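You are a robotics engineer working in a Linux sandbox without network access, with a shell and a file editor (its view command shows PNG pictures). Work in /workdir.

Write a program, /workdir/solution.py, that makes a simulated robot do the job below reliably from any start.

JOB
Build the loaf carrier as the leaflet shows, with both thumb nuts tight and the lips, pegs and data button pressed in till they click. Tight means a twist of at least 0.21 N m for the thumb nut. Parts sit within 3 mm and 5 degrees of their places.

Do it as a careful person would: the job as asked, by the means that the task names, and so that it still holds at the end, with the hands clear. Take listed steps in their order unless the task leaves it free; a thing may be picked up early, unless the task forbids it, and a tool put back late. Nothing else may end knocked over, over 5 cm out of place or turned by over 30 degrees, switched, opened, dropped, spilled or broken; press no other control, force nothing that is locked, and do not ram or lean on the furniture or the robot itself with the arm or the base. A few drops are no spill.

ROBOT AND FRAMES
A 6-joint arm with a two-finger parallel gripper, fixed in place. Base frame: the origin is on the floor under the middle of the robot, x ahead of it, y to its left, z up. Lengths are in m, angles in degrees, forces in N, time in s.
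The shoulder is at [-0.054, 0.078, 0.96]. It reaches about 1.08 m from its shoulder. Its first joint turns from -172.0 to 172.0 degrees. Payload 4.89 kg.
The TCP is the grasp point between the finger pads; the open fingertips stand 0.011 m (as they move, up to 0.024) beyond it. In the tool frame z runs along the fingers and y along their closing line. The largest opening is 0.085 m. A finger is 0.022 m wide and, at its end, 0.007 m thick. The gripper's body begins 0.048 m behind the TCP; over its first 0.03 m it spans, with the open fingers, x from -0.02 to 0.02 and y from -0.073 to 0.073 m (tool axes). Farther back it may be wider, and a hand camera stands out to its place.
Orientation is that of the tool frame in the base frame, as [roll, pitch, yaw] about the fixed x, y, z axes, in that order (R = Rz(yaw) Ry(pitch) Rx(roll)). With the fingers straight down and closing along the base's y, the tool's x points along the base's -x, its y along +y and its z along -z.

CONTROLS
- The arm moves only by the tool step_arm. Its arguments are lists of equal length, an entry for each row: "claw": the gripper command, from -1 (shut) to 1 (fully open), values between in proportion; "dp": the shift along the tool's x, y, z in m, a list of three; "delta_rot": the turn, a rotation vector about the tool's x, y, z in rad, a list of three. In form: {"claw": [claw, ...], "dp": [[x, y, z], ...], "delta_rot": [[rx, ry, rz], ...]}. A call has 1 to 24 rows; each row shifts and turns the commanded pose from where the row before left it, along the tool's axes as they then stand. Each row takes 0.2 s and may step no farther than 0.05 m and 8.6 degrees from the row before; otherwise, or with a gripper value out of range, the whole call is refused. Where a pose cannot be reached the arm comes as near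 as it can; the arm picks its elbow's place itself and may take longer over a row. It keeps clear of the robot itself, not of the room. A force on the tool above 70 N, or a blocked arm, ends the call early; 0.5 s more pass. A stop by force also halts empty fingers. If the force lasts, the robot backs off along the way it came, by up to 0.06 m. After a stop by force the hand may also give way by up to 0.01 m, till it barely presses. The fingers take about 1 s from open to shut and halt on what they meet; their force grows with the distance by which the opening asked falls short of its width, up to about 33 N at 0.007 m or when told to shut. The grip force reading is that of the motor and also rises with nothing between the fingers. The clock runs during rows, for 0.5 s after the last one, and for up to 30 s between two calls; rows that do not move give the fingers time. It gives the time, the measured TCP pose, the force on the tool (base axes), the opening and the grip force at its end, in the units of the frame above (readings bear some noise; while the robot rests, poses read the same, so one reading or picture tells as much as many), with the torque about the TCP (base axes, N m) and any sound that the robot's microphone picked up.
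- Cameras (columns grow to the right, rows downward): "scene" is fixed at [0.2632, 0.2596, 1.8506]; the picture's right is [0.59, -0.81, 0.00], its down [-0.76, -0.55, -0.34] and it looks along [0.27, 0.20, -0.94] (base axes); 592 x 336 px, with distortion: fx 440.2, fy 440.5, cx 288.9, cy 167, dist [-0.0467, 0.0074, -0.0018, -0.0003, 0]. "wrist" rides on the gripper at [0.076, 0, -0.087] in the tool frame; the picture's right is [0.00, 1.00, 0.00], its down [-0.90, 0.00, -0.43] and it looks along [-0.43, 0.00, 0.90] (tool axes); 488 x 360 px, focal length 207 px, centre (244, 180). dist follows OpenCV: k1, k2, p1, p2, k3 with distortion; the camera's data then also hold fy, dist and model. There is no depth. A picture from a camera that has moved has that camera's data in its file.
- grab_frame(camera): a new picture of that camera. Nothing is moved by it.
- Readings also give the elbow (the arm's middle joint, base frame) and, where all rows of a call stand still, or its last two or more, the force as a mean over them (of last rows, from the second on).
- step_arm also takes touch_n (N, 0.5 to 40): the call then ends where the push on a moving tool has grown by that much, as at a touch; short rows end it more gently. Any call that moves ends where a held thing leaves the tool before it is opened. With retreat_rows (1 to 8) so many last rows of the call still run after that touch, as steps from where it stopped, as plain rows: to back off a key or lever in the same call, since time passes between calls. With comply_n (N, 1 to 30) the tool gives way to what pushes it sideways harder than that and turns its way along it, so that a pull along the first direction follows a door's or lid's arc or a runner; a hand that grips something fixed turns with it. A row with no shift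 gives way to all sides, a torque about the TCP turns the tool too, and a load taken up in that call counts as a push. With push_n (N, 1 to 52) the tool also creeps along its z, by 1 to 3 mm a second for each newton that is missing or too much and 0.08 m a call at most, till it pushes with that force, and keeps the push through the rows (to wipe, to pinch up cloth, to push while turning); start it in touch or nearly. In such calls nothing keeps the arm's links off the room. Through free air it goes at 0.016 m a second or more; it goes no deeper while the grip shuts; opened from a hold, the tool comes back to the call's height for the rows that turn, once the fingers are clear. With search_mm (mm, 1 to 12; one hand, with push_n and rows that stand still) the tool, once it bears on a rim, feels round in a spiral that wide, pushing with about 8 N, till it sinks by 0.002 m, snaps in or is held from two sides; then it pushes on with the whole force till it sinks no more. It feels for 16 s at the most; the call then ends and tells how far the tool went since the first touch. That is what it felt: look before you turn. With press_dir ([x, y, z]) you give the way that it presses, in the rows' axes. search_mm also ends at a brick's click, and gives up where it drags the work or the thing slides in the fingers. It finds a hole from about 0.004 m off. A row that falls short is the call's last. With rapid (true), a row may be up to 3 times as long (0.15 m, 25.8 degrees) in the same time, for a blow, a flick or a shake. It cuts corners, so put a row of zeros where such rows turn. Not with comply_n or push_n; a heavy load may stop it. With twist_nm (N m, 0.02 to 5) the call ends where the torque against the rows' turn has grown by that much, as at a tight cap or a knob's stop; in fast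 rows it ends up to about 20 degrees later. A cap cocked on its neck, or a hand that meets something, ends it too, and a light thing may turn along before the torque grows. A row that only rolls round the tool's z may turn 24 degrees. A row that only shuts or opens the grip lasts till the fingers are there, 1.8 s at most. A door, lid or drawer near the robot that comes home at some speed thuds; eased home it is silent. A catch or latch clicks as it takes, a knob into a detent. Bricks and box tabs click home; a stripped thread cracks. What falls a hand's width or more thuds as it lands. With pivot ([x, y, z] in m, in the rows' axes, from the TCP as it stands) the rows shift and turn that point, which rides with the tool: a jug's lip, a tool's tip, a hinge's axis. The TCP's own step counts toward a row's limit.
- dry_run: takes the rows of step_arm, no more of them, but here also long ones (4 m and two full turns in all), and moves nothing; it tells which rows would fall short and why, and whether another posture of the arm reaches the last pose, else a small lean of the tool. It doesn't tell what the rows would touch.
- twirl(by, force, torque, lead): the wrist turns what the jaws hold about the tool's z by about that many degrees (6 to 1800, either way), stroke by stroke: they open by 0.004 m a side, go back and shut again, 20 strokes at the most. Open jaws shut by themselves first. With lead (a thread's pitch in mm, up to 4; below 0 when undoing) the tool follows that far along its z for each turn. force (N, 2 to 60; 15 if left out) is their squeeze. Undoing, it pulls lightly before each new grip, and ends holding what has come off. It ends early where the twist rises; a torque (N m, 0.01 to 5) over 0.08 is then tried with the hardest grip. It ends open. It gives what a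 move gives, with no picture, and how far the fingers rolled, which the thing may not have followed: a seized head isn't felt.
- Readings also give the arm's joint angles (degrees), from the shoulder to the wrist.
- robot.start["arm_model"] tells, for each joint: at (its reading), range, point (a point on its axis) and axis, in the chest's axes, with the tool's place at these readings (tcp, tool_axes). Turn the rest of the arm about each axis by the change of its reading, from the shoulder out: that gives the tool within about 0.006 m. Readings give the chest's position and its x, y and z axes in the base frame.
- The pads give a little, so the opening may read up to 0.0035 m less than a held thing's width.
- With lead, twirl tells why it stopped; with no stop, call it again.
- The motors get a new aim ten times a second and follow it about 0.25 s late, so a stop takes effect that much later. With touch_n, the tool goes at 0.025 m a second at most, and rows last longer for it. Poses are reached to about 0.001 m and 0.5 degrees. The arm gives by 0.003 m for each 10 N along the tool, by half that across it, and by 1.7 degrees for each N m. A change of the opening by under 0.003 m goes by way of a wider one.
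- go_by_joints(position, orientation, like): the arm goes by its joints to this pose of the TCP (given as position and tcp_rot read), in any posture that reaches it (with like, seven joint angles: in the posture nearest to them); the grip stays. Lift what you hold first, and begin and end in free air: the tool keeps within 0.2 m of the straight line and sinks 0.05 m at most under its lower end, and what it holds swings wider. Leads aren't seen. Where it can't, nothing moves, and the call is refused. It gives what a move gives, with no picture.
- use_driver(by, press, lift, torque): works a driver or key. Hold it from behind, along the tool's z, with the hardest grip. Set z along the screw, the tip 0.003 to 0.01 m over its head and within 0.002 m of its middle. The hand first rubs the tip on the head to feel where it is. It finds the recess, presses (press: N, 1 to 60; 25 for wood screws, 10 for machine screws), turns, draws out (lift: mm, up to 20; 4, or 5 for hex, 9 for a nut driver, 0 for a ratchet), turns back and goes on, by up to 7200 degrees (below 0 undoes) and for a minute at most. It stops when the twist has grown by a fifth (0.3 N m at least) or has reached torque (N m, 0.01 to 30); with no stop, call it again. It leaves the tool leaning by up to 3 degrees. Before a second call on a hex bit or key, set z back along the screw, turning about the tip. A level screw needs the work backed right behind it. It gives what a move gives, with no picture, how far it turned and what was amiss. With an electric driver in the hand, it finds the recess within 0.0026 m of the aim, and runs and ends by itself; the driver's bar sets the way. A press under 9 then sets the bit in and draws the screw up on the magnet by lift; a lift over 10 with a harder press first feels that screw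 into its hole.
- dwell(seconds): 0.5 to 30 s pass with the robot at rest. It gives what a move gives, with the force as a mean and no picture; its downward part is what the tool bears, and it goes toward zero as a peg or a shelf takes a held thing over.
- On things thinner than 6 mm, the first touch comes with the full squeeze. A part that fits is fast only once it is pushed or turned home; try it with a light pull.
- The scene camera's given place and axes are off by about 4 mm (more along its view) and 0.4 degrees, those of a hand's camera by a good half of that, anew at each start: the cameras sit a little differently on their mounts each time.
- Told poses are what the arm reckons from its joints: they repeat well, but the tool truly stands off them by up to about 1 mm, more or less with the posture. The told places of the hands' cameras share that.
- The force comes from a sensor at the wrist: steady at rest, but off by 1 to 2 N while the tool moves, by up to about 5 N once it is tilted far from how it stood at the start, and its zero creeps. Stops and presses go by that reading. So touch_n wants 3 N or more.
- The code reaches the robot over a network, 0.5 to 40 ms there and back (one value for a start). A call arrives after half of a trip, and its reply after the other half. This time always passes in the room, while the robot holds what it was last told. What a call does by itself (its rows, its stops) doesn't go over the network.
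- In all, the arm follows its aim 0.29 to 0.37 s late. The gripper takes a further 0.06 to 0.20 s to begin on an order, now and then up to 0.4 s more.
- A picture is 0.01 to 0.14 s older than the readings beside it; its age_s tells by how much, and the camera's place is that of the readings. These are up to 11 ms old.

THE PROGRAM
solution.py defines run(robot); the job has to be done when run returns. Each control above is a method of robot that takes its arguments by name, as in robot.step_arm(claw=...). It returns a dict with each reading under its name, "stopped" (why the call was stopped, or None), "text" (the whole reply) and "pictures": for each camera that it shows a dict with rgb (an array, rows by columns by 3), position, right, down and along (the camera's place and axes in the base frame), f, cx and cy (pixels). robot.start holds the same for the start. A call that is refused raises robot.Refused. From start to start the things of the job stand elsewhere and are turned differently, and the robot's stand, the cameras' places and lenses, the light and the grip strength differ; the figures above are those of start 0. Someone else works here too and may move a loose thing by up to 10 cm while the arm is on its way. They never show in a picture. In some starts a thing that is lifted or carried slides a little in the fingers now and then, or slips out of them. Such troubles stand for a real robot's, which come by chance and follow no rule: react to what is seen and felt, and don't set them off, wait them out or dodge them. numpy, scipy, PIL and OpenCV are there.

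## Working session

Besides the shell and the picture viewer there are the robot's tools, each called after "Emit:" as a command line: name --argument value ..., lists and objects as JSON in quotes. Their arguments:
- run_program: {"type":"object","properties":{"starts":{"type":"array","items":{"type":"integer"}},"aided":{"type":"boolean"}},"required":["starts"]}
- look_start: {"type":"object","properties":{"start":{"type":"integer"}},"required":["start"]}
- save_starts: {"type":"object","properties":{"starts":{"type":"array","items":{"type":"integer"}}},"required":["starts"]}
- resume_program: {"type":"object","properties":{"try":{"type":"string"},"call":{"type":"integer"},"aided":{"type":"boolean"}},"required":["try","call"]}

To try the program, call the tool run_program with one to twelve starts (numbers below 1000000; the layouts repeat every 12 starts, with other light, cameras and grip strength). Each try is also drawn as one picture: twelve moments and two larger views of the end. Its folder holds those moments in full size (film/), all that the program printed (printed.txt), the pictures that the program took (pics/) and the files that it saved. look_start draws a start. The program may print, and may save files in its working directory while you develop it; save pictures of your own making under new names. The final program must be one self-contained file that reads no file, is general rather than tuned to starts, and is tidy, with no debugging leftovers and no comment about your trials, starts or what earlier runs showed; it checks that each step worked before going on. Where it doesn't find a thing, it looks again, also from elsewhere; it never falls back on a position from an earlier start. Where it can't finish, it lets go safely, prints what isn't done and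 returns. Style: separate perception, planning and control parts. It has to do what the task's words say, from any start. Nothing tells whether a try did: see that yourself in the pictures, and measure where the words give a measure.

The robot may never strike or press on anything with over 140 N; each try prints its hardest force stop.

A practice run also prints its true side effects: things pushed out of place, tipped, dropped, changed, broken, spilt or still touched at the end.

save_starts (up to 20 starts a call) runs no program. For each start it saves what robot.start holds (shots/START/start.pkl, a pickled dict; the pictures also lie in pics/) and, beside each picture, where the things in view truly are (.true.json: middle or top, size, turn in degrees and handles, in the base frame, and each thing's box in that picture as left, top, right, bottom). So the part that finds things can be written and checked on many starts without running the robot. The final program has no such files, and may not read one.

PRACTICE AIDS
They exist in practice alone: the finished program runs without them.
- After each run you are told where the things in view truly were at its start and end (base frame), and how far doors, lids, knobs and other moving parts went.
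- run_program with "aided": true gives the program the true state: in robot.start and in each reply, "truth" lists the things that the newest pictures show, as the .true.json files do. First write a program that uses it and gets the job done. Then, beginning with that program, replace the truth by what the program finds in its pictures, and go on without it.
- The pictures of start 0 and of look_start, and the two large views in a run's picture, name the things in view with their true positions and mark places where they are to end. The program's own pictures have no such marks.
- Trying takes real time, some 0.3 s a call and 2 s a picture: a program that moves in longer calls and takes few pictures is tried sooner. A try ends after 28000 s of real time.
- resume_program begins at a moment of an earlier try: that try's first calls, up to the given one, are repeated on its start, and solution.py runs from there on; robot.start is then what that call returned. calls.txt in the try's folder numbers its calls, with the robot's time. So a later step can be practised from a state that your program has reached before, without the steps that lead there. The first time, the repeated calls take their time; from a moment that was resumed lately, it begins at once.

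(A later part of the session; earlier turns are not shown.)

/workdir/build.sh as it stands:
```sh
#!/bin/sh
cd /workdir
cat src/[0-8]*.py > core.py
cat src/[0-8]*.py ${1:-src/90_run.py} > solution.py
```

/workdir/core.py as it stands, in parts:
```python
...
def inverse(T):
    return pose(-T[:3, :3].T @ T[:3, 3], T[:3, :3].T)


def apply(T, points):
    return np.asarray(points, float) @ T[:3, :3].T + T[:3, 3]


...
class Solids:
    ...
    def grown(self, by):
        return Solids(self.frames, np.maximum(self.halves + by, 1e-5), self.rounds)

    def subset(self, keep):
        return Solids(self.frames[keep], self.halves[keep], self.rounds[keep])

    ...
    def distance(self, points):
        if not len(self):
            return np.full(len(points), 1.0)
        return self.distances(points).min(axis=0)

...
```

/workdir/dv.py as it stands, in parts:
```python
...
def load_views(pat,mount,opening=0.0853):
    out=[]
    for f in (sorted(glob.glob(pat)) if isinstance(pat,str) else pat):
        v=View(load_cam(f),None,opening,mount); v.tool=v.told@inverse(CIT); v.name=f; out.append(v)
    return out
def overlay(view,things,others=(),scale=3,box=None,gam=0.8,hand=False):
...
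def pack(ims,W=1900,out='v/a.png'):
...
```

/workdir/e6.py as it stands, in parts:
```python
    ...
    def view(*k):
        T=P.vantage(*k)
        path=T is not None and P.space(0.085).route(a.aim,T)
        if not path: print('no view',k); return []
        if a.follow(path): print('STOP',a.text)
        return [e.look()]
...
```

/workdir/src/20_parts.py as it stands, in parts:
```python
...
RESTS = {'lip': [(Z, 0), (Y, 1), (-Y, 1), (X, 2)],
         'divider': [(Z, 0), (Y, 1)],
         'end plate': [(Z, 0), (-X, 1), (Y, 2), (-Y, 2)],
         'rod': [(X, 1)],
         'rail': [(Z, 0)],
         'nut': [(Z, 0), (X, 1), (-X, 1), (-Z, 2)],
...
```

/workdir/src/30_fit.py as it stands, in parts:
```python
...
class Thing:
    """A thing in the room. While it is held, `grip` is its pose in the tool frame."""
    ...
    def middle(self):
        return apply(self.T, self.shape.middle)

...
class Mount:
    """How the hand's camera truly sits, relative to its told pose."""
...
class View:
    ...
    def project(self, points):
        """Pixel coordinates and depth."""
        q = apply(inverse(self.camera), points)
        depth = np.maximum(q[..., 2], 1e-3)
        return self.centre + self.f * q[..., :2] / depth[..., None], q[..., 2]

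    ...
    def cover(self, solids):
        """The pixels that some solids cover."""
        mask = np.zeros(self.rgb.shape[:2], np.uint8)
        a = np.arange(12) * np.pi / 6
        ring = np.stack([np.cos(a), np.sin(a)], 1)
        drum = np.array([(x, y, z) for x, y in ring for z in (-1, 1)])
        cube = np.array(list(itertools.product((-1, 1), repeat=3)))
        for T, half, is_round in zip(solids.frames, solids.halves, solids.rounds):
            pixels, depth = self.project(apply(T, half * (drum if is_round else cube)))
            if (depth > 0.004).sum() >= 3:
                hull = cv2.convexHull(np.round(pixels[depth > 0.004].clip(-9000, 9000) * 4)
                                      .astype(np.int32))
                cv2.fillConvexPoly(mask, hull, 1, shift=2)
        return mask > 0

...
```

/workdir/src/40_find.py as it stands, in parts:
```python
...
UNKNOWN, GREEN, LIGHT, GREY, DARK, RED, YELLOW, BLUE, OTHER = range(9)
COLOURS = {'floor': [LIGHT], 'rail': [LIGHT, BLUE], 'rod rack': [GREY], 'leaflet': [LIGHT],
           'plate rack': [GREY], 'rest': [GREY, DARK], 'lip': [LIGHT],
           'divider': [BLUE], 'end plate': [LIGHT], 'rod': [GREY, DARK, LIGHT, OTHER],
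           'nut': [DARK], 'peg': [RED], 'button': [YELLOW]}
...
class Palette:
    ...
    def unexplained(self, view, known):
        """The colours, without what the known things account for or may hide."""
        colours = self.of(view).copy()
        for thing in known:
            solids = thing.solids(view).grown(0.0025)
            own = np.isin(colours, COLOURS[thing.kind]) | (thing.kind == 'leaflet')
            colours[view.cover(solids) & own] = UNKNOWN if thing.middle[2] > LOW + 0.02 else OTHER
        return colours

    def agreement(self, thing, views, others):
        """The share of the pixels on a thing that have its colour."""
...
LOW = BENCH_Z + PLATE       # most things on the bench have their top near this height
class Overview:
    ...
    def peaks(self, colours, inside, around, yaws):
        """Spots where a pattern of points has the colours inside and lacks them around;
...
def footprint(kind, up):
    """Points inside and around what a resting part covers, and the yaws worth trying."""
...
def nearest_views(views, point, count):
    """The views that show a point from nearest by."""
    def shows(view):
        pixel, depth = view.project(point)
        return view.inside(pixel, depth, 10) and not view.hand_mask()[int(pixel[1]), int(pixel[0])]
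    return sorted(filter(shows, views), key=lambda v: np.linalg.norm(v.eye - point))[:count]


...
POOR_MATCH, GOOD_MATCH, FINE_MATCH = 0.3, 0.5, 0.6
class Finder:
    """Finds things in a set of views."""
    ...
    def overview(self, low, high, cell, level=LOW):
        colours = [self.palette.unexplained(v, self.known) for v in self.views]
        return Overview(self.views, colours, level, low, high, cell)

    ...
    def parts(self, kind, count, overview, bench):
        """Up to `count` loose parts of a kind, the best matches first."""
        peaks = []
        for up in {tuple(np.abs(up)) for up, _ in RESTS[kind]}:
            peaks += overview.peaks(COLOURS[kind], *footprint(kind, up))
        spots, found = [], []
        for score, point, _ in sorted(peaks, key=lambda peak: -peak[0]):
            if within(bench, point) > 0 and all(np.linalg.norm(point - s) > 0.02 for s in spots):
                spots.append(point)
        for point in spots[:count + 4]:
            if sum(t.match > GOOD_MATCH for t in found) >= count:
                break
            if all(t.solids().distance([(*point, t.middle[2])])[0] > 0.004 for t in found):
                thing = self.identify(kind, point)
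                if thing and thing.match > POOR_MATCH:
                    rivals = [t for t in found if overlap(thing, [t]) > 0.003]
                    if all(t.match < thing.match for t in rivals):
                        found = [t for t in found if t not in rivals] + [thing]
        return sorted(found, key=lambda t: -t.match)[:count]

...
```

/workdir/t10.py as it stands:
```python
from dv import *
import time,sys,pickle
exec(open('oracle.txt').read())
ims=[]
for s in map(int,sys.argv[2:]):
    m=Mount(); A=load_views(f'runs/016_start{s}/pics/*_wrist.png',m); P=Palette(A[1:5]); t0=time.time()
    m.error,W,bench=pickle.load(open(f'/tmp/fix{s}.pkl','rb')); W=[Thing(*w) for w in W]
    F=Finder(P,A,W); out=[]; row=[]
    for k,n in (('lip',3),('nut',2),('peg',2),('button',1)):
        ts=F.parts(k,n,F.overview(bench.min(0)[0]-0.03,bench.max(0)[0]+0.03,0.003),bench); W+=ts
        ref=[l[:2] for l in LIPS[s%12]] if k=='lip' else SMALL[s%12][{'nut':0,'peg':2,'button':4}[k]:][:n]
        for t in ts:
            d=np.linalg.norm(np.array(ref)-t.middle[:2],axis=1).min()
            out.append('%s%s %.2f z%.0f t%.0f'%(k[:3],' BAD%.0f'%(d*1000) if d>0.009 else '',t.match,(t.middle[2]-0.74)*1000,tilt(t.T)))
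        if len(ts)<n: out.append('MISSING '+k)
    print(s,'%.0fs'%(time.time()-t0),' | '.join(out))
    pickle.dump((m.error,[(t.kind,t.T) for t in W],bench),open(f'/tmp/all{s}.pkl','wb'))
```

View /workdir/v/a.png

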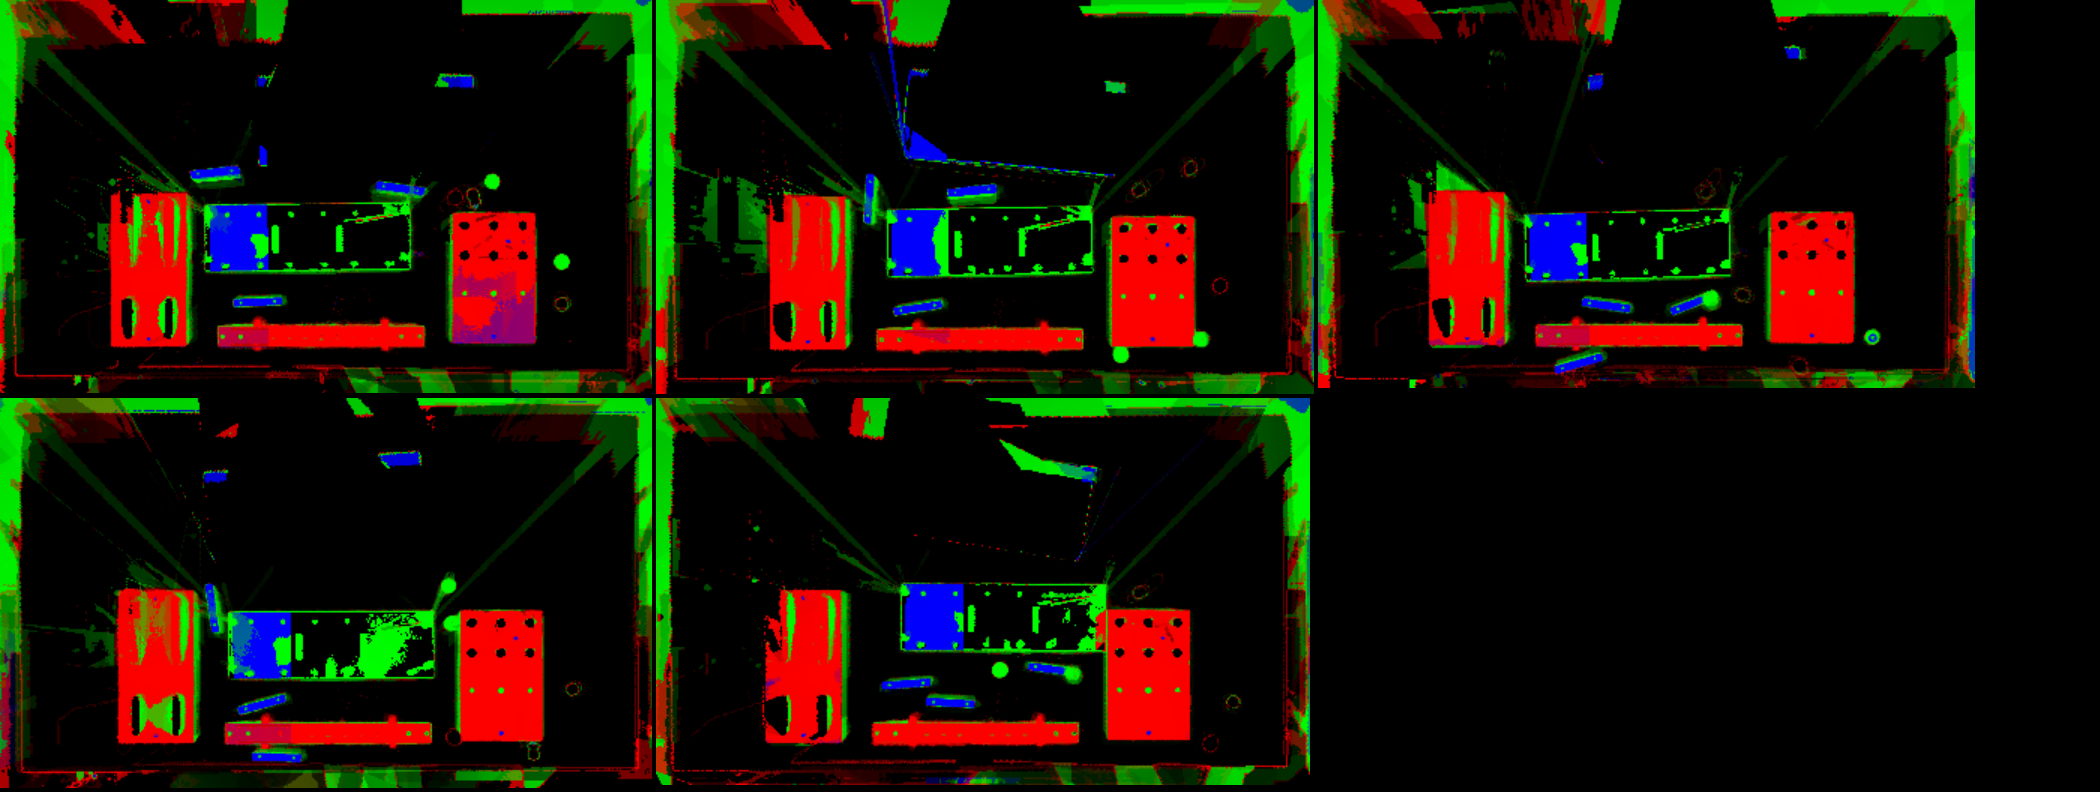

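```bash
cd /workdir; python - <<'P'
s=open('src/30_fit.py').read()
old=s[s.index("        for T, half, is_round in zip(solids.frames, solids.halves, solids.rounds):\n            pixels"):s.index("        return mask > 0")]
new='''        to_camera = inverse(self.camera)
        for T, half, is_round in zip(solids.frames, solids.halves, solids.rounds):
            q = apply(to_camera @ T, half * (drum if is_round else cube))
            front, behind = q[q[:, 2] > 0.01], q[q[:, 2] <= 0.01, None]
            if len(front):
                cut = front + (behind - front) * (front[:, 2:] - 0.01) / (front - behind)[..., 2:]
                q = np.vstack([front, cut.reshape(-1, 3)])
                pixels = self.centre + self.f * q[:, :2] / q[:, 2:]
                cv2.fillConvexPoly(mask, cv2.convexHull(np.round(pixels * 4).astype(np.int32)), 1,
                                   shift=2)
'''
s=s.replace(old,new); open('src/30_fit.py','w').write(s)
s=open('src/40_find.py').read()
old=s[s.index("        for thing in known:\n            solids = thing.solids(view).grown(0.0025)"):s.index("        return colours\n")]
new='''        for thing in known:
            solids = thing.solids(view).grown(0.012 if thing.kind == 'leaflet' else 0.0025)
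            own = np.isin(colours, COLOURS[thing.kind]) | (thing.kind == 'leaflet')
            tall = solids.frames[:, 2, 3] > LOW + 0.015
            colours[view.cover(solids.subset(~tall)) & own] = OTHER
            colours[view.cover(solids.subset(tall)) & own] = UNKNOWN
'''
s=s.replace(old,new)
s=s.replace('''        for up in {tuple(np.abs(up)) for up, _ in RESTS[kind]}:
            peaks += overview.peaks(COLOURS[kind], *footprint(kind, up))
        spots, found = [], []
        for score, point, _ in sorted(peaks, key=lambda peak: -peak[0]):''','''        for up, rank in RESTS[kind]:
            if up.sum() > 0:
                peaks += [(score - 0.15 * rank, point) for score, point, _ in
                          overview.peaks(COLOURS[kind], *footprint(kind, tuple(up)))]
        spots, found = [], []
        for _, point in sorted(peaks, key=lambda peak: -peak[0]):''')
s=s.replace("for point in spots[:count + 4]:\n            if sum(t.match > GOOD_MATCH for t in found) >= count:\n                break\n            if all(t.solids().distance([(*point, t.middle[2])])[0] > 0.004 for t in found):\n                thing",
"tries = count + 4\n        for point in spots:\n            if not tries or sum(t.match > GOOD_MATCH for t in found) >= count:\n                break\n            if all(t.solids().distance([(*point, t.middle[2])])[0] > 0.004 for t in found):\n                tries -= 1\n                thing")
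open('src/40_find.py','w').write(s)
P
./build.sh e6.py; python t10.py a 12 13 14 15 16 17 & python t10.py b 18 19 20 21 22 23; wait
cat > t12.py <<'P'
from dv import *
import time,sys,pickle
ims=[]
for s,k,i in ((22,'peg',0),(22,'peg',1),(22,'nut',0),(23,'nut',1),(20,'nut',0),(20,'nut',1),(13,'peg',1),(18,'nut',1)):
    m=Mount(); A=load_views(f'runs/016_start{s}/pics/*_wrist.png',m)
    m.error,W,bench=pickle.load(open(f'/tmp/all{s}.pkl','rb')); W=[Thing(*w) for w in W]
    t=[w for w in W if w.kind==k][i]
    for v in nearest_views(A,t.middle,5):
        u,w=v.project(t.middle)[0].astype(int); b=(max(0,u-22),max(0,w-22),max(0,u-22)+44,max(0,w-22)+44)
        ims+= [overlay(v,[],scale=4,box=b,gam=0.6),overlay(v,[t],W,scale=4,box=b,gam=0.6)]
pack(ims,W=1800)
P
python t12.py
```

```text
12 7s lip 0.86 z8 t0 | lip 0.81 z8 t0 | lip 0.67 z8 t0 | nut 0.74 z9 t0 | nut 0.69 z9 t0 | peg 0.72 z18 t0 | peg 0.68 z18 t0 | but 0.80 z12 t0
13 7s lip 0.87 z7 t0 | lip 0.84 z8 t0 | lip 0.76 z7 t0 | nut 0.81 z9 t0 | nut 0.81 z9 t0 | peg 0.83 z17 t0 | peg 0.56 z10 t90 | but 0.86 z12 t0
14 5s lip 0.86 z7 t0 | lip 0.81 z8 t0 | lip 0.76 z8 t0 | nut 0.79 z9 t0 | nut 0.70 z8 t0 | peg 0.75 z17 t0 | peg 0.72 z17 t0 | but 0.80 z11 t0
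15 5s lip 0.88 z7 t0 | lip 0.87 z8 t0 | lip 0.79 z8 t0 | nut 0.84 z25 t0 | nut 0.83 z9 t0 | peg 0.73 z17 t0 | peg 0.72 z17 t0 | but 0.86 z12 t0
16 5s lip 0.89 z8 t0 | lip 0.84 z8 t0 | lip 0.80 z7 t0 | nut 0.80 z9 t0 | nut 0.79 z9 t0 | peg 0.77 z18 t0 | peg 0.76 z18 t0 | but 0.86 z12 t0
17 5s lip 0.85 z8 t0 | lip 0.85 z8 t0 | lip 0.83 z7 t0 | nut 0.82 z26 t0 | nut 0.81 z10 t0 | peg 0.73 z18 t0 | peg 0.71 z18 t0 | but 0.87 z11 t0
18 7s lip 0.83 z7 t0 | lip 0.77 z8 t0 | lip 0.66 z8 t90 | nut 0.77 z9 t0 | nut 0.76 z11 t35 | peg 0.71 z17 t0 | peg 0.67 z17 t0 | but 0.88 z12 t0
19 5s lip 0.91 z8 t0 | lip 0.87 z8 t0 | lip 0.69 z8 t0 | nut 0.73 z9 t0 | nut 0.67 z9 t0 | peg 0.73 z17 t0 | peg 0.73 z18 t0 | but 0.86 z11 t0
20 7s lip 0.88 z7 t0 | lip 0.86 z7 t0 | lip 0.53 z7 t0 | nut 0.75 z25 t0 | nut 0.56 z9 t180 | peg 0.72 z17 t0 | peg 0.68 z18 t0 | but 0.83 z11 t0
21 5s lip 0.86 z7 t0 | lip 0.67 z8 t0 | lip 0.59 z6 t0 | nut 0.74 z9 t0 | nut 0.67 z9 t0 | peg 0.72 z17 t0 | peg 0.69 z10 t90 | but 0.83 z11 t0
22 6s lip 0.86 z7 t0 | lip 0.74 z7 t0 | lip 0.68 z8 t0 | nut 0.75 z10 t19 | nut 0.68 z9 t0 | peg 0.68 z18 t180 | peg 0.67 z17 t0 | but 0.81 z11 t0
23 5s lip 0.84 z7 t0 | lip 0.81 z7 t0 | lip 0.64 z7 t0 | nut 0.82 z9 t0 | nut 0.79 z25 t0 | peg 0.75 z18 t0 | peg 0.72 z17 t0 | but 0.84 z11 t0
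```

View /workdir/v/a.png

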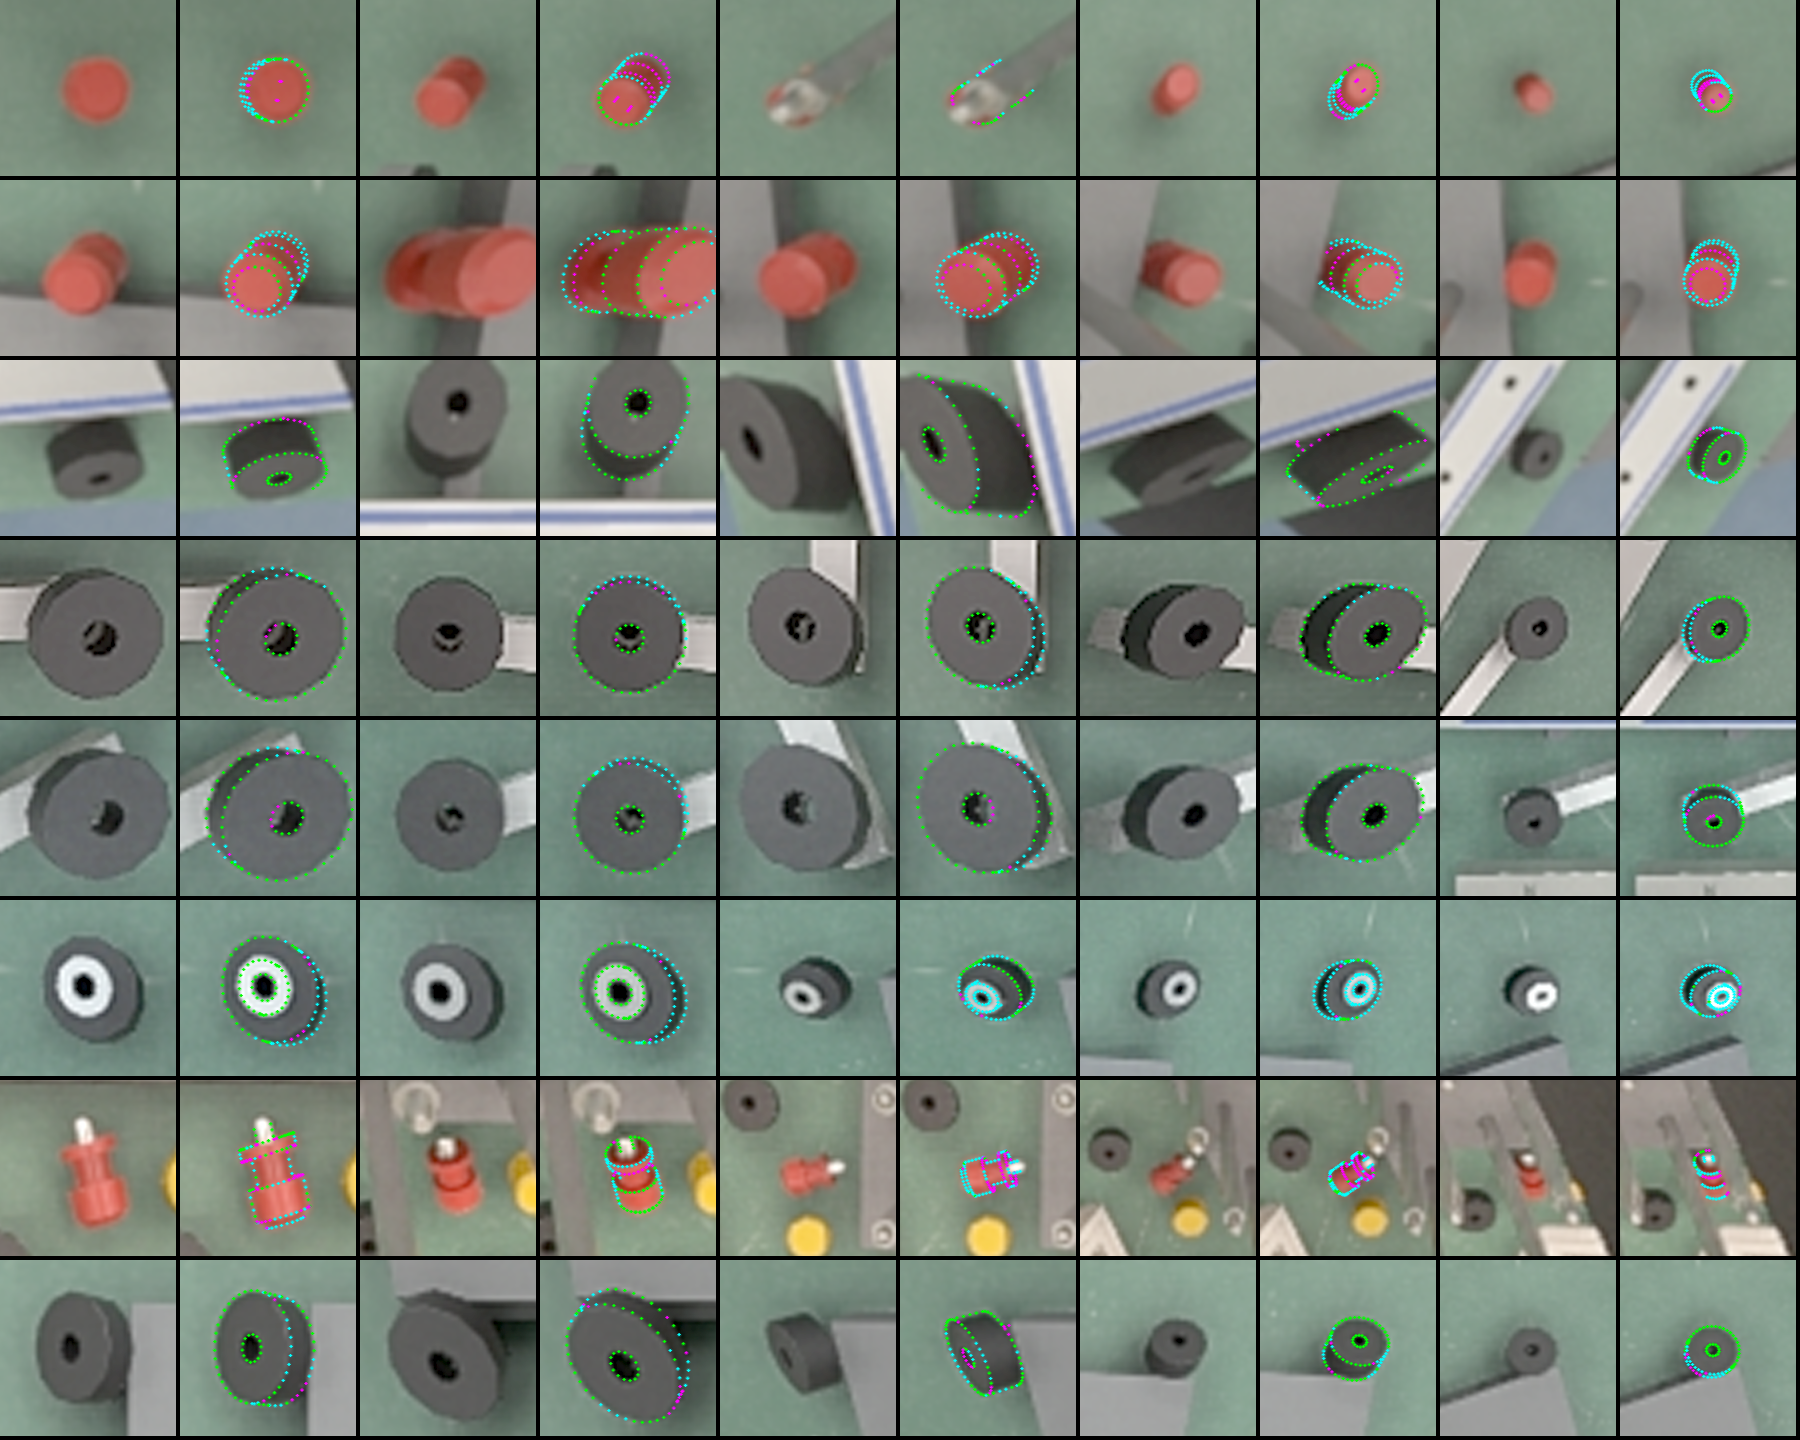

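```bash
cd /workdir; cut -c1-330 runs/013_start10/printed.txt | grep -v '^track\|^hand\|^was\|^err' | head -30; echo; grep -h -o 'stopped: [^.]*\|heard: .*' runs/0*/printed.txt | sed 's/[0-9.]\+/N/g' | sort | uniq -c | sort -rn | head -20; python -m pyflakes --version
```

```text
at         t49.9 [459.1 264.7 769.6] [-179.9, -0.2, 177.7] F [0.1 0.1 0.8] T [-0.01, 0.04, 0.01] w48.3 g0.1
shut       t51.3 [459.  264.7 769.7] [-179.9, -0.2, 178.2] F [0.2 0.1 0.8] T [0.0, 0.02, 0.0] w31.5 g42.8
over       t59.8 [686.8 239.8 934.2] [179.7, -0.8, -175.9] F [0.1 0.2 0.2] T [-0.05, 0.04, 0.01] w31.5 g42.6
q6 5.084926005715022
probe 12.0 t61.8 [687.6 239.4 925.7] [179.7, -0.8, -175.9] F [ 1.3 -0.7  0.1] T [0.03, 0.06, 0.0] w31.5 g43.5 stopped in row 7: the force on the tool changed by as much as was asked; the commanded pose now lies on the row's line, as far along as the tool got
roll 4.7   t63.6 [687.4 239.4 918.4] [-179.6, 0.0, 93.9] F [ 2.3 -2.2  0.3] T [-0.14, -0.13, 0.04] w31.5 g42.9
roll 4.4   t65.5 [687.7 239.2 918.1] [-179.7, 0.3, 14.0] F [ 2.5 -1.5  5.6] T [-0.15, 0.01, 0.05] w31.5 g42.6 out of reach, approached as far as the arm can: row 6 (row 6: joint 6 at its end (1 is at the shoulder); short by 0.0 m and 10.0 degrees)
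pull 4.4   t67.0 [687.6 239.2 918.1] [-179.7, 0.2, 13.9] F [ 3.7 -1.2  0.2] T [-0.07, 0.03, 0.06] w31.5 g43.0
probe 4.4  t68.2 [687.6 239.2 918.1] [-179.6, 0.2, 13.9] F [0.5 0.  1.2] T [-0.07, -0.04, 0.0] w31.5 g43.1 stopped in row 3: the force on the tool changed by as much as was asked; the commanded pose now lies on the row's line, as far along as the tool got
twirl 4.2  t107.0 [687.1 238.9 917.9] [179.3, -1.0, -165.9] F [0.2 0.1 0.2] T [-0.04, 0.04, 0.0] w47.5 g0.0 fingers rolled: 360.0 strokes: 4
twirl 2.0  t175.5 [687.3 238.6 915.7] [-179.7, 0.0, 33.9] F [-0.1  0.1  0.5] T [-0.04, 0.01, 0.0] w47.1 g0.1 fingers rolled: 1060.0 strokes: 7
twirl 1.9  t236.9 [687.5 239.1 915.6] [179.1, -0.8, 149.2] F [ 0.2 -0.2  0.2] T [0.04, 0.05, 0.0] w46.7 g0.1 fingers rolled: 645.0 strokes: 6 stopped: the twist at the wrist rose to the torque asked for
down       t246.6 [706.  466.5 768.6] [179.9, -0.1, -176.1] F [-0.1 -0.4  0.6] T [0.05, 0.0, 0.0] w0.0 g34.5
push       t247.9 [698.4 465.5 769.2] [179.9, 0.6, -176.2] F [13.5  1.8  0.2] T [0.05, -0.11, -0.01] w0.0 g32.3
push       t249.1 [687.4 465.3 770.4] [179.8, 0.8, -176.1] F [14.8  2.3  1.9] T [-0.02, -0.24, 0.02] w0.0 g32.3
push       t250.4 [675.1 464.4 771.2] [179.8, 0.9, -176.1] F [14.8  2.   1.1] T [0.14, -0.2, 0.02] w0.0 g35.1
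up         t253.5 [677.5 465.2 818.1] [179.9, 0.0, -176.1] F [ 0.3  0.  -0.6] T [0.02, 0.01, -0.01] w0.0 g34.4

      3 heard: snap
      2 stopped: the jaws are shut, and hold nothing
      1 stopped: the twist at the wrist rose to the torque asked for
      1 heard: thud fingers rolled: N strokes: N
      1 heard: snap stopped in row N: the force on the tool changed by as much as was asked; the commanded pose now lies on the row's line, as far along as the tool got
      1 heard: pop
python3.13: No module named pyflakes
```

```bash
cd /workdir
sed -n 105,135p src/40_find.py; grep -n "^class\|^def\|    def " src/40_find.py
```

```text
            for points, weight in ((inside, 1.0), (around, -0.8)):
                index = np.round(points @ turn(Z, yaw)[:2, :2].T / self.cell).astype(int) + reach
                np.add.at(kernel, tuple(index.T), weight / len(points))
            score = cv2.filter2D(share, -1, kernel, borderType=cv2.BORDER_CONSTANT)
            best_yaw[score > best] = yaw
            best = np.maximum(best, score)
        top = np.argwhere((best == ndimage.maximum_filter(best, int(0.024 / self.cell) | 1)) & (best > 0.1))
        return sorted(((best[tuple(i)], self.place(i), best_yaw[tuple(i)]) for i in top),
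                      key=lambda peak: -peak[0])


@lru_cache(maxsize=None)
def footprint(kind, up):
    """Points inside and around what a resting part covers, and the yaws worth trying."""
    if kind == 'leaflet':
        points = grid((0.04, 0.004), (0.24, 0.004))
        on = (points[:, 0] > 0.015) & (np.abs(points[:, 1]) < 0.2)
        return points[on], points[points[:, 0] < -0.003], np.arange(-180, 180, 4)
    T = resting(kind, up, (0, 0))
    skin = apply(T, SHAPES[kind].skin)[:, :2]
    half = np.abs(skin).max(axis=0)
    points = grid((half[0] + 0.012, 0.002), (half[1] + 0.012, 0.002))
    far = np.maximum(cKDTree(skin).query(points)[0], 0)
    step = np.clip(0.3 / half.max(), 2, 15)
    return (points[far < 0.0036], points[(far > 0.005) & (far < 0.012)],
            [0] if is_upright_round(kind, up) else np.arange(-90, 90, step))


def within(outline, point):
    """How far a point lies inside an outline."""
    return cv2.pointPolygonTest(outline, (float(point[0]), float(point[1])), True)
12:def shades(view):
18:class Palette:
21:    def __init__(self, views):
25:    def of(self, view):
36:    def unexplained(self, view, known):
47:    def agreement(self, thing, views, others):
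67:class Overview:
70:    def __init__(self, views, colours, level, low, high, cell):
84:    def place(self, index):
87:    def share(self, colours):
90:    def bench(self):
97:    def peaks(self, colours, inside, around, yaws):
117:def footprint(kind, up):
133:def within(outline, point):
138:def nearest_views(views, point, count):
140:    def shows(view):
146:def slid(reach, step, rise=0.0, spin=0.0, tilt=0.0):
152:def directions(count):
163:class Finder:
166:    def __init__(self, palette, views, known):
169:    def overview(self, low, high, cell, level=LOW):
173:    def fixture(self, kind, overview, bench):
195:    def parts(self, kind, count, overview, bench):
219:    def identify(self, kind, point):
250:    def _leaning(self, guess, views, others):
272:    def _around(self, point, views):
278:    def rate(self, thing, views, others):
286:def overlap(thing, others):
292:def levels(point, others):
306:def inside_rim(thing, point):
312:def is_upright_round(kind, up):
316:def flips(kind, up):
322:def stocked(kind):
330:class Eyes:
333:    def __init__(self, robot, arm):
339:    def look(self):
```

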